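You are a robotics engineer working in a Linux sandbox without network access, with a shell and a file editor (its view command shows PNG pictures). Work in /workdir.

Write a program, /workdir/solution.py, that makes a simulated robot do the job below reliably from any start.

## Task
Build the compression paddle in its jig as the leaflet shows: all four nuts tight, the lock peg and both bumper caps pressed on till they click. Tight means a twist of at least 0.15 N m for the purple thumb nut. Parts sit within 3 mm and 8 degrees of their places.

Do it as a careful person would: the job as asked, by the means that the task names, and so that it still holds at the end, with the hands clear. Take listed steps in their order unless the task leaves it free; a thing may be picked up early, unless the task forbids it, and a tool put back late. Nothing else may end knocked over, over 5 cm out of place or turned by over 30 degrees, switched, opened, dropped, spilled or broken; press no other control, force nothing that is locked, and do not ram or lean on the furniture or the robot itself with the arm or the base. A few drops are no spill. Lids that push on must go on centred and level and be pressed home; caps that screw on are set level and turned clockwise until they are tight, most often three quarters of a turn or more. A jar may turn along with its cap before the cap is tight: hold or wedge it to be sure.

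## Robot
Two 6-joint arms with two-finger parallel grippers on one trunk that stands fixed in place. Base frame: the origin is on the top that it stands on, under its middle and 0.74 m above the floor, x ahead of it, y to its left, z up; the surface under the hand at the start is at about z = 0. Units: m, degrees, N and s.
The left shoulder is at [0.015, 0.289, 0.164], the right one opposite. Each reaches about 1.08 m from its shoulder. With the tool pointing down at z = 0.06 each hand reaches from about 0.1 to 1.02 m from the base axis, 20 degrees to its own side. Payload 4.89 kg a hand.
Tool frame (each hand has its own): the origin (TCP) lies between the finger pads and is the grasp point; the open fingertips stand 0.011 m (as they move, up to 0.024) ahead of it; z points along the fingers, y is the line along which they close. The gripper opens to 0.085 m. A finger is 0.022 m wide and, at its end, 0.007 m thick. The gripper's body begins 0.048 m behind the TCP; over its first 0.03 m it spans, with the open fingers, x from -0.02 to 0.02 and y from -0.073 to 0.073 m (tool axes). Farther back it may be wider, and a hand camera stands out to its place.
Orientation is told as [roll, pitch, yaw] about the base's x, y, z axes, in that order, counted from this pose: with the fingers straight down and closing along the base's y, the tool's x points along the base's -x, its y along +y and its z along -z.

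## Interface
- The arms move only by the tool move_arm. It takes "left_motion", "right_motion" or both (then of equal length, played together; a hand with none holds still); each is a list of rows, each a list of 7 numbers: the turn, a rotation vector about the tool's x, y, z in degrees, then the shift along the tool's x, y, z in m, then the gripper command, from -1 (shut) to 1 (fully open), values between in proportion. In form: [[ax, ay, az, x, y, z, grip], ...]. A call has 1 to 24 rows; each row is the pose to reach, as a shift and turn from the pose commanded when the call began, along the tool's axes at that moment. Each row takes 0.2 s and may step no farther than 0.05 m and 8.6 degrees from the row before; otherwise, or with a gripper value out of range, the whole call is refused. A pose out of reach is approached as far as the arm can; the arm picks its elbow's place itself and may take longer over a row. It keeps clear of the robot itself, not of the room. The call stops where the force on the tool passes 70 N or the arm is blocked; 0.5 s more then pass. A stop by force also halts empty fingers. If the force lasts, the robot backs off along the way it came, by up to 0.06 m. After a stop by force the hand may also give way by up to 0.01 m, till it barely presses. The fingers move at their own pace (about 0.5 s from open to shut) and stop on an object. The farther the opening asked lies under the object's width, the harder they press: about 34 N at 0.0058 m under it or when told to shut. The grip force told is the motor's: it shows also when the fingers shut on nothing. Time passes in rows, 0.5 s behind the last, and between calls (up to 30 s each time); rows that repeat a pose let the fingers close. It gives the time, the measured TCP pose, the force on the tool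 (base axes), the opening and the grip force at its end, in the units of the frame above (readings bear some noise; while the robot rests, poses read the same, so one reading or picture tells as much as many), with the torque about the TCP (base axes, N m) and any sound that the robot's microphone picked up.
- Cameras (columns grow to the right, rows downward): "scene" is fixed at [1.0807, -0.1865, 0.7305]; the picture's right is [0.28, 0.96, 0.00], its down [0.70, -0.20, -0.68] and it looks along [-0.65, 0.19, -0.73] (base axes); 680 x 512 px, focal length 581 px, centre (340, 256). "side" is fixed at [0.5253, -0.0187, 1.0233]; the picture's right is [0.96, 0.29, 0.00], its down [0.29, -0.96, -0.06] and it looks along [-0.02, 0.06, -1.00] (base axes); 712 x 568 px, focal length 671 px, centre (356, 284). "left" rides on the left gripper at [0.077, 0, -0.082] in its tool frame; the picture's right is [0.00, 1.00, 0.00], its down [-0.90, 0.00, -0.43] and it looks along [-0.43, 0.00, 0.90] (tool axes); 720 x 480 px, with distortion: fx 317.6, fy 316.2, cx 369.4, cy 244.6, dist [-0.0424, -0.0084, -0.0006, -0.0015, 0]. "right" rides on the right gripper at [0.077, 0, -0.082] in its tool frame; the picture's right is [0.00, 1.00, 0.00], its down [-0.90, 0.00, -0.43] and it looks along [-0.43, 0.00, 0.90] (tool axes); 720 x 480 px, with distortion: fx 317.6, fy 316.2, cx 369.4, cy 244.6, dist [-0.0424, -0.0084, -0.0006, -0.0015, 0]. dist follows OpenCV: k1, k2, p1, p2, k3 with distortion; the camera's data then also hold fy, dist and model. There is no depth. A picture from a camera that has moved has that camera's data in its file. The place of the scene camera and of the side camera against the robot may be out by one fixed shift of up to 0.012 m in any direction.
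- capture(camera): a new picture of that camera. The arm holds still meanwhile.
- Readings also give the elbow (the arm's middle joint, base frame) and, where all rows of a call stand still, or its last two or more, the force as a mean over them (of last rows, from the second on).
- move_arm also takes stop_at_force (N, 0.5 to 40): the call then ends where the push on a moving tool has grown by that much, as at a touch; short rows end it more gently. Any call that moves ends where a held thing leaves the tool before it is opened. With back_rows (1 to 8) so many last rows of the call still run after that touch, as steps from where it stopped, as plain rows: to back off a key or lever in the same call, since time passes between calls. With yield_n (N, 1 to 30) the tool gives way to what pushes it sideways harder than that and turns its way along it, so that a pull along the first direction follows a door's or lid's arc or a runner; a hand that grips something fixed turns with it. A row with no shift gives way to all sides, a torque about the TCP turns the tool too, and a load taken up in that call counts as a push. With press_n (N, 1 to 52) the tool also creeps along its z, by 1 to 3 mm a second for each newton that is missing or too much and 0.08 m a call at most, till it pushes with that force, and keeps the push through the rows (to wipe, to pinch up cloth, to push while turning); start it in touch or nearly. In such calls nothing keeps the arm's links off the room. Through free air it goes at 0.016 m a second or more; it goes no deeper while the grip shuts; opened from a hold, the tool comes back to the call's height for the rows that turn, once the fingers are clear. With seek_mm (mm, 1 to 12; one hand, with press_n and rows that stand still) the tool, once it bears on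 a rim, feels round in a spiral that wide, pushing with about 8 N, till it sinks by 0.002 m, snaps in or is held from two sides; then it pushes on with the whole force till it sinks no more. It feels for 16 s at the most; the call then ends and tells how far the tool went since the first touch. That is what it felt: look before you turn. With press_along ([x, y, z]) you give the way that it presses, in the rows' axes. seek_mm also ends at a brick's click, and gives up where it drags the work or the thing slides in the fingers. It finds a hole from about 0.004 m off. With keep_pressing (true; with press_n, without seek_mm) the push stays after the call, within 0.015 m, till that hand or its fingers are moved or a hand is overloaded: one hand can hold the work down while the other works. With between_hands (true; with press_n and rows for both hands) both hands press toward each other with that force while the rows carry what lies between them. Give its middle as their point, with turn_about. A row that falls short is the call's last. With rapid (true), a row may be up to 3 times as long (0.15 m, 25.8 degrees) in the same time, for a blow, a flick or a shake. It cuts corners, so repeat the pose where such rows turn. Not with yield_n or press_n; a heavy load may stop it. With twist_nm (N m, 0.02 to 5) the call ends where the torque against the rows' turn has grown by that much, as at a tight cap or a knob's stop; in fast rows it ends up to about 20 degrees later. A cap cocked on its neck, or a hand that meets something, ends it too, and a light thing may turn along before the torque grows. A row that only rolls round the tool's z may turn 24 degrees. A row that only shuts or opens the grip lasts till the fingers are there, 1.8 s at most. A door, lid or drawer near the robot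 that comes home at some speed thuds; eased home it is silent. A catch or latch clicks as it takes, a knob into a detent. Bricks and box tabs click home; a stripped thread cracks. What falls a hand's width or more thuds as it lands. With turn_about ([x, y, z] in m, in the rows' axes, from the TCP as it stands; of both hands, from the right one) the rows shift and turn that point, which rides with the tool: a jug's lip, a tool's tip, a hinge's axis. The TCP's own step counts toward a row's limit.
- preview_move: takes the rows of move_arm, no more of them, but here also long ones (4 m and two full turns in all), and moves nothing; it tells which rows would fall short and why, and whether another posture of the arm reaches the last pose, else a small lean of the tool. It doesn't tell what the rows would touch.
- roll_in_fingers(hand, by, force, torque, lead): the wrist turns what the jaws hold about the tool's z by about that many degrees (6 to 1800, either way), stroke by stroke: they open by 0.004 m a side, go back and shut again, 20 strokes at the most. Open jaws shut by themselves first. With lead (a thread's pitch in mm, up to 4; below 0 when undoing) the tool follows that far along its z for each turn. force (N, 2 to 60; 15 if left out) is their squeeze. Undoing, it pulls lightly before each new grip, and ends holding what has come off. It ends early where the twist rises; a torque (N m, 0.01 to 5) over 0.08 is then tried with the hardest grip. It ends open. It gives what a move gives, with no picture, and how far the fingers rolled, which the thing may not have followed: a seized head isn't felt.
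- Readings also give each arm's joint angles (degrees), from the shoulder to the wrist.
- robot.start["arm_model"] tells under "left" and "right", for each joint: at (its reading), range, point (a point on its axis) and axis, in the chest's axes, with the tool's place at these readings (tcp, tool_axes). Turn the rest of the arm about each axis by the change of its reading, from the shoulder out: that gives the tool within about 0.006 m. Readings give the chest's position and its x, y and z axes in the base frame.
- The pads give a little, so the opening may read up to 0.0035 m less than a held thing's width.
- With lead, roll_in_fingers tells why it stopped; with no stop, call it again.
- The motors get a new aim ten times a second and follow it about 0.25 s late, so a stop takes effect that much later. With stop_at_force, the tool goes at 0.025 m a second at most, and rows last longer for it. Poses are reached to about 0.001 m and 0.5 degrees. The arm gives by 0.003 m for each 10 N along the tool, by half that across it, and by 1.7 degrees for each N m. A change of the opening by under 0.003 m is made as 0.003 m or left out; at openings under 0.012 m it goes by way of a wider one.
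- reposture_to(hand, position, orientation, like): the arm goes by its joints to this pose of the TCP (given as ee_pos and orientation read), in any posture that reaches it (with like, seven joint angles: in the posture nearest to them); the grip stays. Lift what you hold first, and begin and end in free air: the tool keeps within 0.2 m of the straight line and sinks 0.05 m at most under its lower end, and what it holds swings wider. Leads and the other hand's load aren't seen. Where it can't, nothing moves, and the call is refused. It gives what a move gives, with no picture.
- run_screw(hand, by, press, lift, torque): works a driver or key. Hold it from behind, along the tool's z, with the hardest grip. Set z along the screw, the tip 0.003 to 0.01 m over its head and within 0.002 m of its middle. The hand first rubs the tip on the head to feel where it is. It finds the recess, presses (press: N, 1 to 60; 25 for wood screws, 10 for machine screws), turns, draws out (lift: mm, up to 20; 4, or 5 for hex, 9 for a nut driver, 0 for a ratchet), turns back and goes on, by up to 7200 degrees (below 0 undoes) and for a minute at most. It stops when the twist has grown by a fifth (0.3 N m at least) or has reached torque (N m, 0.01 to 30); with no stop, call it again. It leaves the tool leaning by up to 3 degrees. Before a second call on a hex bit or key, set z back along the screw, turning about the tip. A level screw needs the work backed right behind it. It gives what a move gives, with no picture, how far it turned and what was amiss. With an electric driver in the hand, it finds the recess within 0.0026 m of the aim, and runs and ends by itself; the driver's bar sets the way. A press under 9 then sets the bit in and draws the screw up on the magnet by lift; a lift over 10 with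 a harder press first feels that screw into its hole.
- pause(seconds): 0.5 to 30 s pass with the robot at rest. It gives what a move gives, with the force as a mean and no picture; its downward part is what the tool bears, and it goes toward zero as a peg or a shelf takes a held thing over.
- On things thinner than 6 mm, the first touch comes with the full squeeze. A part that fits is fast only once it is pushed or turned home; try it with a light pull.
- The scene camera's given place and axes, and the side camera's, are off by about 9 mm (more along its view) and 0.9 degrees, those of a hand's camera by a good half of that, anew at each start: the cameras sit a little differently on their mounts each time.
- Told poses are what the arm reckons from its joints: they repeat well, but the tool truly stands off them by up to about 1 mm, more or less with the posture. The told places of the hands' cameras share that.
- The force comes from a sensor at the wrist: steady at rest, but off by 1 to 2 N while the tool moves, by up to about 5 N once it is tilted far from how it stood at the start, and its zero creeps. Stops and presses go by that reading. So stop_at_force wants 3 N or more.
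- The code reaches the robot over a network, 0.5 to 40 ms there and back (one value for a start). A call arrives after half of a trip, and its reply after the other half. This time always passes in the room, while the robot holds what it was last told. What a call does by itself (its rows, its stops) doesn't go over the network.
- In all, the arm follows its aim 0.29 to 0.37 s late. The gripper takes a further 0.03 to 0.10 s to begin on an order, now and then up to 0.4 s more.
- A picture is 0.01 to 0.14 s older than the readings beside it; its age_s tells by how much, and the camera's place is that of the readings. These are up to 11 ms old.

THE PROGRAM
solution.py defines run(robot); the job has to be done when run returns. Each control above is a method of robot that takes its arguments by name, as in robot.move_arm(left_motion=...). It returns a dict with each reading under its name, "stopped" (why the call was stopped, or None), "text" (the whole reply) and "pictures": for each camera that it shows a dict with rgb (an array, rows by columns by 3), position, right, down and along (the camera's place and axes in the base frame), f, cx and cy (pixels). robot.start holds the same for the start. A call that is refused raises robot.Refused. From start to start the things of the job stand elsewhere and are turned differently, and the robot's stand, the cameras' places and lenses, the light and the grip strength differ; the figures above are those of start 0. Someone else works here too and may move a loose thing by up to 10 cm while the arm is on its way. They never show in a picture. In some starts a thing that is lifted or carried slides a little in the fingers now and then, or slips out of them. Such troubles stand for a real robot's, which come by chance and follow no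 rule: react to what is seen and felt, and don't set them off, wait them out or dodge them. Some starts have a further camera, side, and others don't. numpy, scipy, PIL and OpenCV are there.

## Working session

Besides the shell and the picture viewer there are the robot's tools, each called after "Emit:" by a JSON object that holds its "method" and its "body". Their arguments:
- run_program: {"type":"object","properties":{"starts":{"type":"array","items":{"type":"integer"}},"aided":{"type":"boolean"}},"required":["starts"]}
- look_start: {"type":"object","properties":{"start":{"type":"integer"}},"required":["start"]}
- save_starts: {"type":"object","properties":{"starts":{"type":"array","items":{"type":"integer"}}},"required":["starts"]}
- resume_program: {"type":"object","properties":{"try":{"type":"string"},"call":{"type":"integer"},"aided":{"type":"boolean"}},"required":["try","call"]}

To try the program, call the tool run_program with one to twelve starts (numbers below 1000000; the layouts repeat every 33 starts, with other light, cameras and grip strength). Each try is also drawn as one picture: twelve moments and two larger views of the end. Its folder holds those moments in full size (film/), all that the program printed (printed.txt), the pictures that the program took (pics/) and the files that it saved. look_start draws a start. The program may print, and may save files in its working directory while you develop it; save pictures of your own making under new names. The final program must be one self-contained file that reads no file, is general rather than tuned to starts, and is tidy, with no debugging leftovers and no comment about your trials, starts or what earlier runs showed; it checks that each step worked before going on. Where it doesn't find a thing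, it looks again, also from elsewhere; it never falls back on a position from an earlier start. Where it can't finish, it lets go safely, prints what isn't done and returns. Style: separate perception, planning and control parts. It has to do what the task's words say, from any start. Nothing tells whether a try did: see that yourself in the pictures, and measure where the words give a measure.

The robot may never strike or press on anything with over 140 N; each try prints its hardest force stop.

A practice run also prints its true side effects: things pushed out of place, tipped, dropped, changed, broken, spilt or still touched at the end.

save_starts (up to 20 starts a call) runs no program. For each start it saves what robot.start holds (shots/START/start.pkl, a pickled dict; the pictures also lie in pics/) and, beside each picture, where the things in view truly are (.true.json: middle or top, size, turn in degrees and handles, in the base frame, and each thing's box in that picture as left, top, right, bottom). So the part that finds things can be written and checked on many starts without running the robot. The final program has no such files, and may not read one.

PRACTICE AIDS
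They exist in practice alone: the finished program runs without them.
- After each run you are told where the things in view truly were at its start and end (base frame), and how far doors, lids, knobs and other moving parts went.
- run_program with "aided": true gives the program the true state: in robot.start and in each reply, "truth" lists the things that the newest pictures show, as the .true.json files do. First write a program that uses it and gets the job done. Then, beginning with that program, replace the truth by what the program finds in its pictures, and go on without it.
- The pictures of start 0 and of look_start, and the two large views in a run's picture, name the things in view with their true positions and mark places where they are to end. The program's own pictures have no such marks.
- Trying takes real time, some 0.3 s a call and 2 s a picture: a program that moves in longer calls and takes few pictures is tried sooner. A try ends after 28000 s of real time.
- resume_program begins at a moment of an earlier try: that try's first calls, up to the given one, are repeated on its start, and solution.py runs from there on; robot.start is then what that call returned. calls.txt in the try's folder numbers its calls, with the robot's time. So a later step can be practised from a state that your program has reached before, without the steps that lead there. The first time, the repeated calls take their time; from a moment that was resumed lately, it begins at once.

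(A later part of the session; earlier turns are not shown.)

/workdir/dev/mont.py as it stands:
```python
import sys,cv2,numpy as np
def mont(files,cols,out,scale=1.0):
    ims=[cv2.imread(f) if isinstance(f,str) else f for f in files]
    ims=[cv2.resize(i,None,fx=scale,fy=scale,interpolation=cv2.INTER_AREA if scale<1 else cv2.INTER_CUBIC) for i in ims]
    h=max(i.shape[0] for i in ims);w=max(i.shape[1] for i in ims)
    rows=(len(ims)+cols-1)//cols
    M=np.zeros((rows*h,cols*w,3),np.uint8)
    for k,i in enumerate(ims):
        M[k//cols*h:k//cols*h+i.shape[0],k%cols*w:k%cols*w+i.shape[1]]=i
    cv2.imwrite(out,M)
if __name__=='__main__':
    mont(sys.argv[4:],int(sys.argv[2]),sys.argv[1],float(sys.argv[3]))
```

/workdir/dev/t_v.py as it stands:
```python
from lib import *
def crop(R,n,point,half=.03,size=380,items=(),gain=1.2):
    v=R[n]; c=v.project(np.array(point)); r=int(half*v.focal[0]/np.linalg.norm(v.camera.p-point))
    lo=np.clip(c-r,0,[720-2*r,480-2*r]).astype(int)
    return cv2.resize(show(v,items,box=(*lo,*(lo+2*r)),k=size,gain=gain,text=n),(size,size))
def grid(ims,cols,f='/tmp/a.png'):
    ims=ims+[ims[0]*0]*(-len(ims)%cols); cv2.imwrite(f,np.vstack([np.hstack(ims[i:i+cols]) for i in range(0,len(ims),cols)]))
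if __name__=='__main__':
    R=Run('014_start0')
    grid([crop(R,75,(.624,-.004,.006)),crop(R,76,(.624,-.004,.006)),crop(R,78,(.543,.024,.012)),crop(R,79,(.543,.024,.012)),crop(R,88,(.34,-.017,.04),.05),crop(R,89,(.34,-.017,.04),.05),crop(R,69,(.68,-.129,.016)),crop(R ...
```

```bash
cd /workdir && cat src/h_control.py src/i_job.py
```

```text
# ---------------------------------------------------------------------------
# Control: one hand
# ---------------------------------------------------------------------------
ROW_SHIFT, ROW_TURN, ROWS_PER_CALL = 0.04, 7.5, 24
TOUCH_FORCE, FEEL_FORCE = 6.0, 9.0
OVERSHOOT = 6 * MM


def fingers_down(position, yaw):
    return Pose(position, turn(UP, yaw) @ FINGERS_DOWN)


class Hand:
    """Moves one arm. `pose` is where the tool is, `aim` where it was last told to be."""

    def __init__(self, robot, side):
        self.robot, self.side = robot, side
        self.arm, self.lens = Linkage(robot.start, side), Lens()
        self.clicks = self.rolled = 0
        self.read(robot.start)
        self.aim, self.grip = self.pose, self.opening

    def read(self, reply):
        def told(name):
            return np.array(reply[f"{self.side}_{name}"], float)

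        axes = Rotation.from_euler("xyz", told("orientation"), degrees=True).as_matrix() @ FINGERS_DOWN
        self.pose, self.opening = Pose(told("ee_pos"), axes), float(told("grip_width"))
        self.squeezes = told("grip_force") > 8
        self.clicks += bool(re.search("heard:.*(snap|click)", reply.get("text", "")))
        return reply

    def play(self, poses, **options):
        """One call through the given poses; tells whether it ran to its end."""
        command = float(np.clip(2 * self.grip / FULL_OPENING - 1, -1, 1))
        steps = [self.aim.inverse() @ pose for pose in poses]
        rows = [[*Rotation.from_matrix(s.R).as_rotvec(degrees=True).tolist(), *s.p.tolist(), command] for s in steps]
        reply = self.read(self.robot.move_arm(**{self.side + "_motion": rows}, **options))
        stopped = reply["stopped"] or "out of reach" in reply["text"]
        lag = np.r_[self.pose.p - poses[-1].p, Rotation.from_matrix(self.pose.R @ poses[-1].R.T).as_rotvec()]
        if stopped or not self.is_at(poses[-1]):
            self.aim = self.pose
        else:
            self.aim = poses[-1].nudged(0.4 * lag) if np.linalg.norm(steps[-1].p) > 0.02 else poses[-1]
        return not stopped

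    def is_at(self, pose):
        return np.linalg.norm(self.pose.p - pose.p) < 2 * MM and self.pose.angle_to(pose) < 2

    def follow(self, *goals, pace=ROW_SHIFT, **options):
        """Go in straight lines through the goals; tells whether the last one was reached."""
        for way in (goals, goals[-1:]):
            poses = [self.aim]
            for goal in way:
                if np.linalg.norm(goal.p - poses[-1].p) > 0.01 * MM or goal.angle_to(poses[-1]) > 0.01:
                    poses += self.arm.line(poses[-1], goal, pace, ROW_TURN) + [goal] * (1 if goal is goals[-1] else 2)
            for first in range(1, len(poses), ROWS_PER_CALL):
                if not self.play(poses[first:first + ROWS_PER_CALL], **options):
                    return False
            if self.is_at(goals[-1]) or options or np.linalg.norm(self.pose.p - goals[-1].p) > 0.02:
                break
        return self.is_at(goals[-1])

    def approach(self, goal):
        """Go straight to the goal unless something is touched on the way."""
        return self.follow(goal, pace=0.005, stop_at_force=TOUCH_FORCE)

    def lower(self, goal, slow_from):
        """Go down to a touch that is expected at the goal; tells how much higher the tool has stopped."""
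        if self.approach(goal.raised(slow_from)):
            self.follow(goal.raised(-OVERSHOOT), pace=0.002, stop_at_force=TOUCH_FORCE)
        return self.pose.p[2] - goal.p[2]

    def feel_in(self, goal):
        """Feel round on the rim that the load bears on till it sinks; tells how much higher than the goal it ends."""
        self.play([self.aim] * 2, press_n=FEEL_FORCE, seek_mm=2.5)
        self.aim = self.pose
        return self.pose.p[2] - goal.p[2]

    def lift(self, height):
        self.follow(self.aim.raised(height), pace=0.015)

        self.grip = opening
        self.play([self.aim])

    def close_on(self, width, squeeze):
        """Close the fingers to less than the width; tells whether they then hold a thing that wide."""
        for _ in range(2):
            self.set_grip(width - squeeze)
            if self.squeezes and abs(self.opening + 1 * MM - width) < 3.5 * MM:
                return True
        return False

    def press(self, force, direction):
        self.play([self.aim] * 5, press_n=force, press_along=(direction @ self.aim.R).tolist())

    def screw(self, degrees, torque, pitch):
        """Turn a nut clockwise in the fingers; tells whether the twist reached the torque."""
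        reply = self.read(self.robot.roll_in_fingers(hand=self.side, by=degrees, force=15, torque=torque, lead=pitch))
        self.aim, self.grip = self.pose, self.opening
        self.rolled += reply["fingers rolled"]
        return "twist" in (reply["stopped"] or "")

    def unfold(self):
        """Bring a wrist that is flipped over into the usual posture."""
        if self.arm.flipped:
            self.follow(self.pose.at_height(0.45))
            self.arm.flipped = False
            goal = self.arm.pose(self.pose.p + 0.1 * X_AXIS, -UP, 0)
            like = [float(angle) for angle in self.arm.posture(goal.p, -UP).joints(0)]
            self.read(self.robot.reposture_to(hand=self.side, position=goal.p.tolist(),
                                              orientation=[0, 0, goal.yaw + 180], like=like))
            self.aim = self.pose

    def links(self):
        """Capsules round the arm and its hand as they stand."""
        hand = self.pose.at([0, 0, -0.12]), self.pose.p, 0.06
        return self.arm.posture(self.pose.p, self.pose.R[:, 2]).links() + [hand]

    def look(self):
        picture = self.robot.capture(camera=self.side)["pictures"][self.side]
        return View(picture, self.pose, self.opening, self.lens)


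# ---------------------------------------------------------------------------
# The job
# ---------------------------------------------------------------------------
SURVEY_HEIGHT, SURVEY_TURNS = 0.36, (0, 40, -40)
SURVEY = ((0.56, -0.14, -45), (0.44, -0.02, -135), (0.33, 0.15, -135), (0.27, 0.2, -45), (0.36, 0.02, 45))  # x, y, yaw
CALIBRATION = ((-150, 0.14, 0, 0), (-100, 0.10, -0.04, 0.04), (-50, 0.08, -0.03, 0), (0, 0.08, 0, 0),
               (50, 0.14, -0.02, 0.02), (100, 0.10, -0.04, -0.04), (150, 0.08, -0.03, 0))  # roll, height, shift
WORK_AREA = (0.4, -0.03)
CLOSE_UP = 0.085
ATTEMPTS = 8
SQUEEZE, CUP_SQUEEZE = 8 * MM, 5 * MM
NUT_TORQUE, NUT_PITCH = 0.25, 1.0
PRESS_FORCES = range(10, 51, 5)


class Setback(Exception):
    """Something went wrong that a fresh attempt may mend."""


class Job:
    """The left hand builds the paddle; the right one, whose arm would brush the leaflet, keeps out of the way."""

    def __init__(self, robot):
        self.robot, self.troubles = robot, (Setback, robot.Refused)
        self.hand, self.idle = Hand(robot, "left"), Hand(robot, "right")
        self.bench, self.to_do = Bench(), list(STEPS)
        self.grasp = self.load = self.tool_on_seat = None
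        self.work_views, self.looks, self.tried, self.barred = [], [], [], []

    # --- travelling --------------------------------------------------------

    def room(self, but=None):
        return Room(self.hand.arm, self.bench, self.idle.links(), but)

    def planner(self, but=None, now=None):
        return Planner(self.room(but), now or self.hand.aim, self.barred)

    def check_load(self):
        if self.load and not self.hand.squeezes:
            raise Setback("the part left the fingers")

    def go(self, goal, opening=None):
        """Travel to the goal by a clear way, with the load or with the fingers this far open."""
        hand, room = self.hand, self.room()
        widest = self.grasp.width if self.load else max(opening, hand.opening)
        route = room.route(hand.aim, goal, widest, self.load)
        if not route and not self.load and hand.opening > opening + 3 * MM:
            hand.set_grip(opening)
            route, widest = room.route(hand.aim, goal, opening), opening
        route = route or room.route(hand.aim, goal, widest, self.load, NARROW_GAP)
        if route and not self.load:
            hand.grip = opening
        arrived = route and hand.follow(*route, pace=0.03 if self.load else ROW_SHIFT)
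        self.check_load()
        if not arrived:
            self.barred.append(goal)
            raise Setback("the arm did not get there" if route else "there is no clear way")
        if not self.load and abs(hand.opening - opening) > 3 * MM:
            hand.set_grip(opening)

    def go_clear(self):
        """Take the empty hand high over the jig."""
        self.go(self.hand.arm.pose(self.bench.jig.p + UP * SURVEY_HEIGHT, -UP, 0), FULL_OPENING)

    # --- looking -----------------------------------------------------------

    def survey(self, turned):
        hand, views = self.hand, []
        for x, y, yaw in SURVEY:
            pose = fingers_down((x, y, SURVEY_HEIGHT), yaw + turned)
            if abs(hand.arm.roll(pose)) < ROLL_LIMIT:
                hand.grip = FULL_OPENING
                hand.follow(hand.aim.at_height(SURVEY_HEIGHT), pose)
                views.append(hand.look())
        return views

    def measure_camera(self, views):
        """Look at the jig from all sides to learn the camera's true place; tells how well the pictures agree."""
        hand, jig, close = self.hand, self.bench.built[JIG.name], []
        for roll, height, *shift in CALIBRATION:
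            pose = hand.arm.pose(jig.pose.p + UP * height, -UP, roll) @ Pose((*shift, 0))
            if self.room().gap(pose, FULL_OPENING) >= AMPLE_GAP:
                self.go(pose, FULL_OPENING)
                close.append(hand.look())
        fit = calibrate(views + close, jig.pose)
        jig.pose = fit.pose
        return fit.share

    def map_bench(self, views):
        self.bench.find_leaflet(views, WORK_AREA, 0.48)
        self.bench.find_furnishings(views, (WORK_AREA[0] - 0.05, WORK_AREA[1]), 0.52)
        self.bench.update(views, WORK_AREA, 0.44)

    def prepare(self):
        """Clear the right arm away, find the jig, measure the camera on it, and map the bench."""
        bench, idle = self.bench, self.idle
        idle.follow(idle.aim.at_height(max(SURVEY_HEIGHT, idle.aim.p[2])), idle.arm.parked())
        self.hand.unfold()
        for turned, agreement in zip(2 * SURVEY_TURNS, (0.85, 0.85, 0.85, 0.7, 0.6, 0.5)):
            views = self.survey(turned)
            self.hand.lens.gain = table_gain([view.raw for view in views])
            bench.find_jig(views, WORK_AREA, 0.4)
            bench.find_leaflet(views, WORK_AREA, 0.48)
            if bench.built and bench.leaflet and self.measure_camera(views) > agreement:
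                self.map_bench(views)
                return
        raise Setback("the jig and its leaflet were not found")

    def look_at(self, point, distance=CLOSE_UP, then=None):
        """A picture of the point, from another side than the earlier ones of this step."""
        earlier = [tool for target, tool in self.looks if flat_distance(target, point) < 0.03]
        pose = self.room().viewpoint(point, self.hand.aim, distance, earlier, then)
        if pose is None:
            raise Setback("there is no place to look from")
        self.looks.append((point, pose))
        self.go(pose, FULL_OPENING)
        return self.hand.look()

    def look_round(self, point):
        """Look from some height, from two sides, at all that lies round the point."""
        point = np.r_[point[:2], 0.01]
        self.bench.update([self.look_at(point, 0.17) for _ in range(2)], point, 0.19)

    def candidates(self, kind):
        """The known loose parts of this kind that the camera can get close to."""
        room = self.room()
        return [part for part in self.bench.loose
                if part.kind is kind and room.viewpoint(part.centre, self.hand.aim, CLOSE_UP, [])]

    def search(self, kind):
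        """Look over the whole bench, and closer at the jig and the trays, till there are candidates; returns them."""
        bench = self.bench
        for turned in SURVEY_TURNS:
            for place in (None, bench.jig, *bench.trays):
                if found := self.candidates(kind):
                    return found
                if place:
                    self.look_round(place.p)
                else:
                    self.go_clear()
                    bench.update(self.survey(turned), WORK_AREA, 0.44)
        return self.candidates(kind)

    def choose(self, kind):
        """The loose part of this kind that is likeliest to come easily."""
        def drawbacks(part):
            tries = sum(flat_distance(part.centre, spot) < 0.01 for spot in self.tried)
            if kind is PEG:
                return 0.1 * tries - part.quality
            return tries, not part.upright, flat_distance(part.centre, self.bench.jig.p)

        parts = self.search(kind)
        if not parts:
            raise Setback(f"no {kind.name} was found")
        return min(parts, key=drawbacks)

    def inspect(self, step):
        """Look at the work, from further sides if need be; tells whether the step's part is seen where it was put."""
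        bench = self.bench
        for _ in range(2):
            self.work_views = [self.look_at(bench.jig.at([0, 0, 0.04]), 0.11) for _ in range(2)]
            bench.follow_jig(self.work_views)
            for name, part in bench.built.items():
                if name != step.name and part.kind in (CUP, BLOCK, ARM):
                    bench.refit(name, self.work_views)
            if bench.refit(step.name, self.work_views):
                return True
        return False

    # --- fetching ----------------------------------------------------------

    def plan(self, step, part, now=None):
        transfer = self.planner(part, now).plan(part, step)
        if transfer is None:
            raise Setback("there is no room to take the part")
        return transfer

    def close_in(self, step, part):
        """Look at a part from two sides, ending over it; returns its next transfer, or None if it has moved."""
        bench, hand = self.bench, self.hand
        draft = self.planner(part).plan(part, step)
        ahead = draft and draft.grasp.tool
        first = self.look_at(part.centre, then=ahead)
        seen = bench.recognise(part, first)
        if seen is None:
            bench.forget(part)
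            self.look_round(part.centre)
            return None
        grasp = self.plan(step, seen, ahead).grasp
        self.go(grasp.tool.raised(HOVER), grasp.opening)
        second = hand.look()
        part = bench.recognise(seen, second) or seen
        if part not in bench.loose or flat_distance(part.centre, seen.centre) > 3 * MM:
            return None
        bench.sharpen(part, [first, second])
        return self.plan(step, part)

    def pick(self, grasp):
        hand, part = self.hand, grasp.part
        self.go(grasp.tool.raised(HOVER), grasp.opening)
        reached = hand.approach(grasp.tool)
        if not (reached and hand.close_on(grasp.width, CUP_SQUEEZE if part.kind is CUP else SQUEEZE)):
            self.barred.append(grasp.tool)
            raise Setback("the fingers missed the part" if reached else "the fingers met something")
        self.bench.forget(part)
        self.grasp, self.load = grasp, Part(part.kind, grasp.held)
        hand.lift(HOVER)
        self.check_load()

    def let_go(self):
        self.hand.set_grip(self.grasp.opening)
        self.load = None
        self.hand.lift(HOVER)

    def set_down(self, goal):
        """Put the load on a free spot; returns it as a loose part."""
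        tool, part = goal @ self.load.pose.inverse(), Part(self.load.kind, goal)
        self.go(tool.raised(HOVER / 2))
        self.hand.lower(tool, 5 * MM)
        self.bench.loose.append(part)
        self.let_go()
        return part

    def fetch(self, step):
        """Get a part into the fingers so that it can go to its seat, moving it or turning it over first if need be."""
        part = None
        for _ in range(8):
            part = part or self.choose(step.kind)
            self.tried.append(part.centre)
            transfer, part = self.close_in(step, part), None
            if transfer:
                self.pick(transfer.grasp)
                if transfer.final:
                    return transfer
                part = self.set_down(transfer.goal)
        raise Setback("the part could not be taken")

    # --- putting in --------------------------------------------------------

    def seated(self, step, height):
        """The tool's pose while it holds the step's part this high over its seat."""
        return (step.seat(self.bench) @ self.tool_on_seat).raised(height)

    def insert(self, step, transfer):
        """Lower the load into its seat, aiming by a last look at the work."""
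        hand, bench = self.hand, self.bench
        self.tool_on_seat = step.seat(bench).inverse() @ transfer.goal @ self.load.pose.inverse()
        hand.clicks = hand.rolled = 0
        for _ in range(3):
            self.go(self.seated(step, step.entry + 0.015))
            view = hand.look()
            in_the_way = [(step.kind.shape, view.tool @ self.load.pose)]
            if bench.follow_jig([view], in_the_way):
                self.work_views = []
                continue
            for base in step.bases:
                bench.refit(base, self.work_views + [view], in_the_way)
            goal = self.seated(step, step.rest)
            excess = hand.lower(goal, step.entry - step.rest + 4 * MM)
            if step.snug and hand.squeezes and step.leeway < excess < step.entry + SLIDE:
                excess = hand.feel_in(goal)
            home = 1 * MM - OVERSHOOT < excess < step.leeway or hand.clicks
            if not home:
                hand.lift(0.015)
            if home or not hand.squeezes:  # a part that leaves the fingers here may well stand in its seat
                bench.built[step.name] = Part(step.kind, step.seat(bench).raised(step.rest))
                self.check_load()
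                return
        raise Setback("the part does not go in")

    def screw_down(self, step):
        """Run the nut down its stud till it is tight."""
        def round_the_nut():
            return self.seated(step, max(0.0, turns - hand.rolled / 360) * NUT_PITCH * MM)

        hand, turns = self.hand, step.rest / MM / NUT_PITCH
        if not self.load:
            self.go(round_the_nut().raised(HOVER), self.grasp.opening)
            hand.approach(round_the_nut())
        self.load = None
        for _ in range(int(turns / 2) + 1):
            if tight := hand.screw(720, NUT_TORQUE, NUT_PITCH):
                break
            if abs(hand.pose.p[2] - round_the_nut().p[2]) > 1.5 * MM:
                hand.approach(hand.aim.at_height(round_the_nut().p[2]))
        hand.lift(HOVER)
        if not tight or hand.rolled < (turns - 2) * 360:
            raise Setback("the nut does not run down tight")

    def over_post(self, step, height, opening):
        """The tool's pose with the fingertips this high over the step's seat."""
        return Pose(step.seat(self.bench).p + UP * (height + fingertip_reach(opening)), self.seated(step, 0).R)

    def straighten(self, step):
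        """Pinch a part that stands askew on its post from two sides."""
        hand, width = self.hand, step.kind.width
        tool, opening = self.over_post(step, step.rest + 3 * MM, width), width + 10 * MM
        for quarter in (90, 0):
            tools = [tool @ Pose(R=turn(UP, quarter + flip)) for flip in (0, 180)]
            best = self.planner(self.bench.built[step.name]).best_of(tools, width, opening)
            if best is not None:
                self.go(tools[best].raised(HOVER), opening)
                if hand.approach(tools[best]):
                    hand.close_on(width, SQUEEZE)
                    hand.set_grip(opening)
                hand.lift(HOVER)

    def touch_top(self, step, forces=()):
        """Feel for the part's top with shut fingers and press it till it clicks; tells whether it is there."""
        hand, tool = self.hand, self.over_post(step, step.kind.height, 0.0)
        above = tool.raised(HOVER - step.kind.height)
        self.go(above, 0.0)
        felt = hand.lower(tool, step.rest + 5 * MM) > -OVERSHOOT / 2
        for force in forces:
            if felt and not hand.clicks:
                hand.press(force, step.push(self.bench))
        hand.follow(above, pace=0.015)
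        return felt

    def press_home(self, step):
        """Push on the part's top, harder and harder, till it clicks."""
        hand = self.hand
        if self.load:
            self.let_go()
        elif not hand.clicks:
            self.straighten(step)
        if not hand.clicks:
            self.touch_top(step, PRESS_FORCES)
        if not hand.clicks:
            raise Setback("the part does not click")

    def secure(self, step):
        """Finish off a part that is in its seat. The torque, a click or else a look shows that it is home."""
        if step.rest:
            (self.press_home if step.pressed else self.screw_down)(step)
            self.bench.built[step.name].pose = step.seat(self.bench)
        elif self.load:
            self.let_go()
        if not self.inspect(step) and not step.rest:
            raise Setback("the part is not seen in its seat")

    # --- the whole job -----------------------------------------------------

    def empty_hand(self):
        """Set down what is held, on a free spot or else where it was taken, or draw the empty fingers back."""
        hand = self.hand
        if self.load and hand.squeezes:
            transfer = self.planner().to_free_spot(self.grasp, self.to_do[0], hand.pose.p)
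            self.set_down(transfer.goal if transfer else self.grasp.part.pose)
            return
        self.load = None
        if hand.squeezes:
            hand.set_grip(min(hand.opening + 0.01, FULL_OPENING))
        hand.lift(max(0.0, 0.11 - hand.aim.p[2]))

    def recover(self, step):
        """Empty the hand and take a fresh look at the place where things went wrong."""
        spot, held = self.hand.pose.p, self.load and self.hand.squeezes
        self.empty_hand()
        if step.name in self.bench.built:
            if self.inspect(step) or step.pressed and self.touch_top(step):
                return
            del self.bench.built[step.name]
        if not held:
            self.look_round(spot)

    def do(self, step):
        self.looks, self.tried, self.barred = [], [], []
        for attempt in range(ATTEMPTS):
            try:
                if attempt:
                    self.recover(step)
                if attempt and attempt % 3 == 0:
                    self.go_clear()
                    self.map_bench(self.survey(0))
                if step.name not in self.bench.built:
                    self.insert(step, self.fetch(step))
                self.secure(step)
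                return
            except self.troubles as trouble:
                print(f"{step.name}: {trouble}")
        raise Setback(f"the {step.name} did not succeed in {ATTEMPTS} attempts")

    def finish(self):
        """Leave the bench with the hand empty and clear."""
        try:
            self.empty_hand()
            if self.bench.built:
                self.go_clear()
        except self.troubles:
            if self.load:
                self.hand.lower(self.hand.aim.at_height(0.0), 0.0)
                self.let_go()
        print("Not done: " + ", ".join(step.name for step in self.to_do) if self.to_do else "The paddle is built.")

    def run(self):
        try:
            self.prepare()
            while self.to_do:
                self.do(self.to_do[0])
                self.to_do.pop(0)
        except self.troubles as trouble:
            print(f"Stopping: {trouble}")
        finally:
            self.finish()


def run(robot):
    Job(robot).run()
```

```bash
cd /workdir && cat dev/t_plan.py; echo ------; cat dev/t_stress.py; echo -----; cat dev/x.sh; ls dev runs | head -200
```

```text
from lib import *
from tab import truth
import time
KN={'spot cup':CUP,'block':BLOCK,'side arm':ARM,'nut':NUT,'cap':CAP,'red':RED_PIN,'yellow':YELLOW_PIN,'peg':PEG}
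def bench_of(T):
    B=Bench()
    for t in T:
        n=t['name']; c=np.array(t['centre'])
        if 'jig' in n: B.built['jig']=Part(JIG,Pose.level((*c[:2],0),t['yaw']))
        elif 'tray' in n: B.trays.append(Pose.level((*c[:2],0),t['yaw']))
        elif 'leaf' in n: B.leaflet=Pose.level((*c[:2],0),t['yaw']+180)@Pose((0,.0965,0))
    if B.leaflet is None: B.leaflet=Pose.level(B.jig.p+heading(225)*.135,-45)
    for t in T:
        for k,kind in KN.items():
            if k in t['name'] and 'tray' not in t['name']:
                c=t['centre']; lying=t['tilt']>45
                B.loose.append(Part(kind,resting(kind,np.array(c),B.floor(c),t['yaw']+(90 if kind is ARM else 0),kind.lying_tilt if lying else 0)))
    L=B.leaflet; e=B.jig.p
    B.table=cv2.convexHull(L.at([[-.7,-.3,0],[.7,-.3,0],[.7,.40,0],[-.7,.40,0]])[:,:2].astype(np.float32))
    return B
def sim(s,verbose=False,move=None):
    st=pickle.load(open(f'/workdir/shots/{s}/start.pkl','rb')); arm,other=Linkage(st,'left'),Linkage(st,'right'); P=other.parked(); OL=other.posture(P.p,P.R[:,2]).links()
    B=bench_of(truth(s)); now=arm.pose(B.jig.p+UP*.14,-UP,0); out=[]; t0=time.time()
    for step in STEPS:
        c=[p for p in B.loose if p.kind is step.kind]
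        if not c: out.append(step.name+' MISSING'); B.built[step.name]=Part(step.kind,step.seat(B)); continue
        part=c[0]
        if move: move(B,part,arm,OL)
        for k in range(4):
            room=Room(arm,B,OL,part); tr=Planner(room,now,[]).plan(part,step)
            if tr is None: out.append(f'{step.name} NOPLAN {part.centre*1000} t{part.pose.tilt:.0f}'); break
            g=tr.grasp; full=Room(arm,B,OL); vp=full.viewpoint(part.centre,now,0.085,[],g.tool)
            place=tr.goal@g.held.inverse(); hov=place.raised(step.entry+.015 if tr.final else .03)
            r=[vp and full.route(now,vp,FULL_OPENING),vp and full.route(vp,g.tool.raised(HOVER),g.opening),room.route(g.tool.raised(HOVER),hov,g.width,Part(part.kind,g.held))]
            pl=Planner(room,now,[]); ga,gb=pl.access(g.tool,g.width,g.opening),pl.access(place,g.width,g.opening)
            odd=not tr.final or not g.plain or ga<.0025 or gb<.0015 or not all(r)
            if odd and not (part.kind is PEG and g.tip>89 and all(r) and min(ga,gb)>=.0025): out.append(f"{part.kind.name}{'' if tr.final else '*'}[t{g.tilt} h{g.height} s{g.shift} tip{g.tip:.0f} b{g.bite*1000:.0f} {ga*1000:.0f}/{gb*1000:.0f}]"+('' if all(r) else f' NOROUTE{[bool(x) for x in r]}'))
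            now=place.raised(HOVER); part.pose=tr.goal
            if tr.final: break
        else: out.append(step.name+' LOOP')
        B.loose.remove(part); B.built[step.name]=Part(step.kind,step.seat(B))
    print(s,'%.0fs'%(time.time()-t0),' '.join(out),flush=True)
if __name__=='__main__':
    for s in map(int,sys.argv[1:]): sim(s)
------
from t_v import *
import time
def setup(run):
    R=Run(run); B=R.bench('cup'); st=pickle.load(open(R.f+'/start.pkl','rb'))
    arm,other=Linkage(st,'left'),Linkage(st,'right'); P=other.parked(); OL=other.posture(P.p,P.R[:,2]).links()+[(P.at([0,0,-.12]),P.p,.06)]
    B.loose=B.parts[:-1]; c=B.clutter.copy(); c[:,2]=np.minimum(c[:,2],.06); B.clutter=c
    return B,arm,OL
def displace(B,part,arm,OL,rng,gap=.006):
    room=Room(arm,B,OL,part)
    for _ in range(60):
        d=heading(rng.uniform(0,360))*rng.uniform(.04,.1); pose=part.pose.shifted(d); pts=pose.at(part.kind.shape.skin)[:,:2]
        if room.floor_plan.query(pts)[0].min()<gap or not all(B.on_table(x,.015) for x in pts[::20]): continue
        if flat_distance(pose.p,arm.base)<.13: continue
        y=B.leaflet.local(padded(pts,0))
        if ((np.abs(y[:,0])<.215)&(y[:,1]<.005)).any(): continue
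        if part.kind is not JIG: pose=pose.raised(B.floor(Part(part.kind,pose).centre)-part.bottom)
        elif any(np.all(np.abs(t.local(pose.p)[:2])<(.11,.14)) for t in B.trays): continue
        part.pose=pose; return True
def sim(run,seed,jig,parts):
    rng=np.random.default_rng(seed); B,arm,OL=setup(run); out=[]; t0=time.time()
    if jig: displace(B,B.built['jig'],arm,OL,rng)
    now=arm.pose(B.jig.p+UP*.14,-UP,0)
    for step in STEPS:
        c=[p for p in B.loose if p.kind is step.kind]
        if not c: out.append(step.name+' MISSING'); B.built[step.name]=Part(step.kind,step.seat(B)); continue
        part=min(c,key=lambda p:flat_distance(p.centre,B.jig.p))
        if parts: displace(B,part,arm,OL,rng)
        for k in range(5):
            room=Room(arm,B,OL,part); tr=Planner(room,now,[]).plan(part,step); where='%s r%.2f t%.0f'%(np.round(part.centre[:2]*1000),flat_distance(part.centre,arm.base),part.pose.tilt)
            if tr is None: out.append(f'{step.name} NOPLAN {where};'); break
            g=tr.grasp; full=Room(arm,B,OL); vp=full.viewpoint(part.centre,now,0.085,[],g.tool)
            place=tr.goal@g.held.inverse(); hov=place.raised(step.entry+.015 if tr.final else .03)
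            rt=lambda room,*a:room.route(*a) or room.route(*(a+(None,))[:4],NARROW_GAP)
            r=[vp and rt(full,now,vp,FULL_OPENING),vp and (rt(full,vp,g.tool.raised(HOVER),FULL_OPENING) or rt(full,vp,g.tool.raised(HOVER),g.opening)),rt(room,g.tool.raised(HOVER),hov,g.width,Part(part.kind,g.held))]
            if not all(r): out.append(f'{step.name} NOROUTE{[int(bool(x)) for x in r]} vp{int(bool(vp))} {where};')
            now=place.raised(HOVER); part.pose=tr.goal
            if tr.final: break
        else: out.append(step.name+' LOOP '+where)
        B.loose.remove(part); B.built[step.name]=Part(step.kind,step.seat(B))
    if out: print(run,seed,'jig',np.round(B.jig.p[:2]*1000),'%.0fs'%(time.time()-t0),' '.join(out),flush=True)
if __name__=='__main__':
    runs=sorted(f.split('/')[-2] for f in glob.glob('/workdir/runs/02[245]_start*/log.txt'))
    for i,run in enumerate(runs): sim(run,int(sys.argv[1])+i,int(sys.argv[2]),int(sys.argv[3]))
    print('done',len(runs))
-----
#!/bin/bash
cat /workdir/src/*.py /workdir/dev/xlib.py "$1" > /workdir/solution.py; python3 -c "compile(open('/workdir/solution.py').read(),'s','exec')"
dev:
base.py
cam.py
colstat.py
dims.pkl
dims.py
e1.py
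e10.py
e11.py
e12.py
e13.py
e2.py
e20.py
e21.py
e22.py
e23.py
e24.py
e25.py
e26.py
e27.py
e28.py
e29.py
e3.py
e4.py
e5.py
e6.py
e7.py
e8.py
e9.py
lib.py
m.png
m2.png
mont.py
none.py
ortho.py
pegx.py
reach.py
reach2.py
src_ctx9
src_run27
sub.py
t1.py
t_cal.py
t_cap.py
t_cnt.py
t_cnt2.py
t_cup.py
t_cup2.py
t_det2.py
t_det3.py
t_detect.py
t_dims.py
t_heap.py
t_jig.py
t_jig2.py
t_mv.py
t_none.py
t_park.py
t_peg.py
t_peg2.py
t_peg3.py
t_peg4.py
t_ph.py
t_plan.py
t_prev.py
t_remap.py
t_replay.py
t_ring.py
t_round.py
t_self.py
t_self2.py
t_self3.py
t_stat.py
t_stress.py
t_survey.py
t_table.py
t_trunk.py
t_trunk2.py
t_v.py
t_v2.py
t_v3.py
t_way.py
t_why.py
t_why2.py
t_why3.py
t_why4.py
tab.py
x.sh
xlib.py

runs:
003_start0
004_start0
005_start0
006_start0
007_start0
008_start0
009_start0
010_start0
011_start1
011_start13
011_start18
011_start5
012_start0
012_start1
012_start5
013_start0
013_start1
013_start4
013_start5
014_start0
014_start1
014_start5
014_start7
015_start1
015_start5
015_start7
016_start0
017_start0
018_start0
019_start21
019_start7
019_start9
020_start0
021_start0
022_start10
022_start11
022_start12
022_start14
022_start15
022_start16
022_start17
022_start19
022_start2
022_start3
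022_start6
022_start8
023_start8
024_start100
024_start103
024_start104
024_start106
024_start108
024_start112
024_start117
024_start119
024_start120
024_start121
024_start122
024_start99
025_start106
025_start24
025_start25
025_start26
025_start27
025_start28
025_start29
025_start30
025_start31
025_start32
025_start5
025_start7
026_start0
026_start5
027_start1000
027_start1002
027_start1003
027_start1006
027_start1009
027_start1012
027_start1015
027_start1018
027_start1021
027_start1024
027_start1027
027_start1030
028_start1000
029_start1000
030_start1000
031_start1000
032_start1000
033_start1000
034_start1000
034_start1004
034_start1005
034_start1007
034_start1008
034_start1010
034_start1011
034_start1033
035_start1000
035_start1023
035_start1025
035_start1026
035_start1028
035_start1029
035_start1031
035_start1032
035_start1034
035_start1037
```

```bash
cd /workdir/dev && rm -rf src_ctx10 && cp -r ../src src_ctx10 && (timeout 560 python3 t_stress.py 100 0 1 > /tmp/s1.txt 2>&1 & timeout 560 python3 t_stress.py 200 1 0 > /tmp/s2.txt 2>&1; wait); cat /tmp/s1.txt; echo ----; cat /tmp/s2.txt
```

```text
024_start112 117 jig [290. -93.] 7s lock peg NOPLAN [ -6. 146.] r0.28 t94;
024_start122 122 jig [354. -57.] 9s block NOROUTE[1, 1, 0] vp1 [ 424. -392.] r0.89 t0;
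025_start24 125 jig [353. -57.] 7s block NOPLAN [ 449. -390.] r0.90 t0;
025_start30 131 jig [404.  -4.] 9s left arm NOPLAN [ 530. -225.] r0.80 t0;
done 36
----
done 36
```

```bash
cd /workdir/dev && cat lib.py | head -30; cat t_v.py | head -40; cat xlib.py
```

```text
import glob,pickle,sys
PIXEL_ORIGIN=0.0
for f in sorted(glob.glob('/workdir/src/*.py')):
    exec(compile(open(f).read(),f,'exec'))
sys.path.insert(0,'/workdir/dev')
from mont import mont
np.set_printoptions(precision=2,suppress=True,linewidth=200)
def cam_tool(pic):
    R=np.c_[pic['right'],pic['down'],pic['along']]; U,_,V=np.linalg.svd(R)
    return Pose(pic['position'],U@V)@nominal_mount().inverse()
def draw(view,items,box=None,k=4,gain=1.2,ms=None,pad=15):
    pts=[]
    for shape,pose in items:
        e,_=shape.visible_edges(pose.local(view.camera.p)); pts.append(view.project(pose.at(e.point)))
    pts=np.concatenate(pts)
    H,W=view.raw.shape[:2]
    if box is None:
        lo=np.clip(pts.min(0)-pad,0,[W-9,H-9]).astype(int); hi=np.clip(pts.max(0)+pad,lo+8,[W,H]).astype(int)
    else: lo,hi=np.array(box[:2]),np.array(box[2:])
    if k>20: k=k/max(hi-lo)
    im=np.clip(view.rgb[lo[1]:hi[1],lo[0]:hi[0],::-1]*gain,0,255).astype(np.uint8)
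    im=cv2.resize(im,None,fx=k,fy=k,interpolation=cv2.INTER_CUBIC)
    for p in pts: cv2.circle(im,tuple(np.round(((p-lo+0.5)*k-0.5)*16).astype(int).tolist()),14,(0,255,0),-1,cv2.LINE_AA,4)
    if ms is not None:
        for p in ms.pixels: cv2.circle(im,tuple(np.round(((p-lo+0.5)*k-0.5)*16).astype(int).tolist()),14,(0,0,255),-1,cv2.LINE_AA,4)
    return im
def load(folder,name,lens):
    d=pickle.load(open(f'/workdir/runs/{folder}/{name}.pkl','rb')); v=View(d[0],Pose(d[1],d[2]),d[3],lens); v.truth=d[4] if len(d)>4 else None; return v
def quick_balance(views):
    px=np.concatenate([v.raw[::6,::6].reshape(-1,3) for v in views]).astype(float)
from lib import *
def crop(R,n,point,half=.03,size=380,items=(),gain=1.2):
    v=R[n]; c=v.project(np.array(point)); r=int(half*v.focal[0]/np.linalg.norm(v.camera.p-point))
    lo=np.clip(c-r,0,[720-2*r,480-2*r]).astype(int)
    return cv2.resize(show(v,items,box=(*lo,*(lo+2*r)),k=size,gain=gain,text=n),(size,size))
def grid(ims,cols,f='/tmp/a.png'):
    ims=ims+[ims[0]*0]*(-len(ims)%cols); cv2.imwrite(f,np.vstack([np.hstack(ims[i:i+cols]) for i in range(0,len(ims),cols)]))
if __name__=='__main__':
    R=Run('014_start0')
    grid([crop(R,75,(.624,-.004,.006)),crop(R,76,(.624,-.004,.006)),crop(R,78,(.543,.024,.012)),crop(R,79,(.543,.024,.012)),crop(R,88,(.34,-.017,.04),.05),crop(R,89,(.34,-.017,.04),.05),crop(R,69,(.68,-.129,.016)),crop(R,70,(.68,-.129,.016))],4)


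# ======== dev logging ========
import pickle,time,os,traceback
np.set_printoptions(precision=1,suppress=True,linewidth=200)
LOG=open('log.txt','w'); SHOTS=[]; STATE={'t':0,'job':None,'truth':None,'fit':Fit(None,0,1)}
def log(*a): print('%6.1f'%STATE['t'],*a,file=LOG,flush=True)
def brief(r): return ' '.join(l for l in r['text'].split('\n') if not l.startswith(('clock','left_','right_','chest','left joints','right joints'))).replace("the force on the tool changed by as much as was asked; the commanded pose now lies on the row's line, as far along as the tool got",'TOUCH')[:300]
_read=Hand.read
def read(self,reply):
    _read(self,reply); STATE['t']=reply.get('clock',STATE['t']); self.force=np.array(reply[self.side+'_force']); self.moment=np.array(reply[self.side+'_moment']); self.squeeze=reply[self.side+'_grip_force']
    b=brief(reply) if reply is not self.robot.start else ''
    if b.strip(): log('   ~',self.side,self.pose.p*1000,'F',self.force,'M',np.round(self.moment*100),'w%.1f g%.0f'%(self.opening*1000,self.squeeze),b)
    return reply
Hand.read=read
def look(self):
    r=self.robot.capture(camera=self.side); pic=r['pictures'][self.side]; STATE['truth']=r.get('truth')
    who='/'.join(f.name for f in traceback.extract_stack()[-7:-1] if f.name not in('w','do','run','_run','<module>','<listcomp>'))
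    n=len(SHOTS); SHOTS.append(dict(pic={k:v for k,v in pic.items() if k!='rgb'},p=self.pose.p,R=self.pose.R,opening=self.opening,truth=r.get('truth'),who=who,t=STATE['t'],mount=(self.lens.mount.p,self.lens.mount.R),gain=self.lens.gain))
    cv2.imwrite('v%03d.png'%n,pic['rgb'][...,::-1]); pickle.dump(SHOTS,open('shots.pkl','wb')); log('  look',n,who)
    return View(pic,self.pose,self.opening,self.lens)
Hand.look=look
NAME={'cup':'spot cup','block':'block','side arm':'side arm','nut':'nut','cap':'cap','red pin':'red','yellow pin':'yellow','lock peg':'peg','jig':'jig'}
def vs(p):
    l=[t for t in STATE['truth'] or [] if NAME[p.kind.name] in t['name']]
    s='%s %s t%.0f q%.2f'%(p.kind.name,p.centre*1000,p.pose.tilt,p.quality)
    if not l: return s
    t=min(l,key=lambda t:flat_distance(t['centre'],p.centre))
    return s+' | true-est %s z%.1f tilt %s'%((np.array(t['centre'])-p.centre)[:2]*1000,(t['foot_top_z'][0]-p.bottom)*1000,t['tilt'])
def wrap_(owner,name,after=None,before=None):
    f=getattr(owner,name) if isinstance(owner,type) else owner[name]
    def w(*a,**k):
        if before: before(*a,**k)
        r=f(*a,**k)
        if after: after(r,*a,**k)
        return r
    setattr(owner,name,w) if isinstance(owner,type) else owner.__setitem__(name,w)
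_print=print
def print(*a,**k):
    if 'file' in k: return _print(*a,**k)
    log('PRINT',*a); _print('%.0f'%STATE['t'],*a)
def dump(job,name): pickle.dump(dict(mount=(job.hand.lens.mount.p,job.hand.lens.mount.R),gain=job.hand.lens.gain,leaflet=(job.bench.leaflet.p,job.bench.leaflet.R),table=job.bench.table,trays=[(t.p,t.R) for t in job.bench.trays],clutter=job.bench.clutter,
    loose=[(p.kind.name,p.pose.p,p.pose.R,p.quality) for p in job.bench.loose],built={n:(p.kind.name,p.pose.p,p.pose.R) for n,p in job.bench.built.items()},aim=(job.hand.aim.p,job.hand.aim.R),calls=STATE.get('calls',0)),open('state_%s.pkl'%name.replace(' ','_'),'wb'))
wrap_(Job,'do',before=lambda j,s,*a:(log('STEP',s.name,'loose',len(j.bench.loose),'call',STATE.get('calls')),dump(j,s.name)))
wrap_(Job,'pick',before=lambda j,g:log(' pick',vs(g.part),'yaw%.0f tilt%d h%.1f s%.1f open%.0f tip%d roll%.0f'%(g.yaw,g.tilt,g.height,g.shift,g.opening*1000,g.tip,j.hand.arm.roll(g.tool))),after=lambda r,j,g:log(' held w%.1f g%.0f'%(j.hand.opening*1000,j.hand.squeeze)))
wrap_(Job,'set_down',before=lambda j,g:log(' set_down at',g.p*1000,'tilt %.0f'%g.tilt))
wrap_(Hand,'lower',after=lambda r,h,g,s:log('  lowered, off goal',(h.pose.p-g.p)*1000,'F',h.force))
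wrap_(Hand,'press',after=lambda r,h,f,d:log('  press',f,h.pose.p*1000,'F',h.force,'clicks',h.clicks))
def true_in_tool(view,kind,pose):
    p=Part(kind,view.tool@pose); l=[t for t in STATE['truth'] or [] if NAME[kind.name] in t['name']]
    if not l: return ''
    t=min(l,key=lambda t:flat_distance(t['centre'],p.centre)); d=np.array(t['centre'])-p.centre; d[2]=t['foot_top_z'][0]-p.bottom
    return '%s tilt %s'%(d@view.tool.R*1000,t['tilt'])
wrap_(globals(),'fit_pose',after=lambda r,*a,**k:STATE.__setitem__('fit',r))
def _rf0(b,name,*a,**k): STATE['old']=b.built[name].pose
def _rf(ok,b,name,*a,**k):
    r=STATE['fit']; log('  refit' if ok else '  REFIT FAILED',name,'d',(r.pose.p-STATE['old'].p)*1000,'%.1f deg share %.2f n%d'%(wrap(r.pose.yaw-STATE['old'].yaw),r.share,r.agreeing),vs(b.built[name]).split('|')[-1] if STATE['truth'] else '')
wrap_(Bench,'refit',before=_rf0,after=_rf)
def _fj(r,b,views,screens=()):
    log('  JIG MOVED' if r else '  jig','share %.2f n%d'%(STATE['fit'].share,STATE['fit'].agreeing),('in tool '+true_in_tool(views[0],STATE['job'].load.kind,STATE['job'].load.pose)) if screens and STATE['truth'] else '')
wrap_(Bench,'follow_jig',after=_fj)
def _sh0(b,part,*a): STATE['old']=part.centre
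wrap_(Bench,'sharpen',before=_sh0,after=lambda r,b,part,*a:log('  sharpen',r,'d',(part.centre-STATE['old'])*1000,'share %.2f n%d'%(STATE['fit'].share,STATE['fit'].agreeing)))
wrap_(Bench,'recognise',after=lambda r,b,p,v:log('  recognised',vs(r) if r else 'NONE for '+vs(p)))
wrap_(globals(),'calibrate',after=lambda r,v,*a:log('calibrated share %.2f n%d views %d mount'%(r.share,r.agreeing,len(v)),(v[0].lens.mount.p-Lens.NOMINAL.p)*1000))
wrap_(Job,'prepare',after=lambda r,j:log('prepared',[p.kind.name[:4]+('%.2f'%p.quality if p.kind is PEG else '') for p in j.bench.loose]))
wrap_(Job,'__init__',after=lambda r,j,*a:STATE.__setitem__('job',j))

class Counting:
    def __init__(s,robot,start=None): s.r=robot; s.Refused=robot.Refused; s.start=start or robot.start
    def __getattr__(s,n):
        f=getattr(s.r,n)
        def w(**k):
            r=f(**k); STATE['calls']=STATE.get('calls',0)+1; return r
        return w
def restore(robot,folder,name):
    """Job as it was before the named step of an earlier try."""
    d=pickle.load(open('/workdir/runs/%s/state_%s.pkl'%(folder,name.replace(' ','_')),'rb')); st=pickle.load(open('/workdir/runs/%s/start.pkl'%folder,'rb'))
    pickle.dump(st,open('start.pkl','wb')); STATE['calls']=d['calls']; r=Counting(robot,st); job=Job(r); rep=r.pause(seconds=0.5); job.hand.read(rep); job.idle.read(rep)
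    job.hand.arm.flipped=False; job.hand.aim=Pose(*d['aim']); job.hand.grip=FULL_OPENING; job.idle.aim=job.idle.pose
    K={k.name:k for k in list(PARTS)+[JIG]}; B=job.bench; B.leaflet=Pose(*d['leaflet']); B.table=d['table']; B.trays=[Pose(*t) for t in d['trays']]; B.clutter=d['clutter']
    B.loose=[Part(K[k],Pose(p,R),q) for k,p,R,q in d['loose']]; B.built={n:Part(K[k],Pose(p,R)) for n,(k,p,R) in d['built'].items()}
    job.hand.lens.mount=Pose(*d['mount']); job.hand.lens.gain=d['gain']; job.to_do=job.to_do[[s.name for s in STEPS].index(name):]; job.prepare=lambda:None
    return job
_run=run
def run(robot):
    pickle.dump({k:v for k,v in robot.start.items() if k!='pictures'},open('start.pkl','wb'))
    try: _run(Counting(robot))
    except Exception: log(traceback.format_exc()); raise
```

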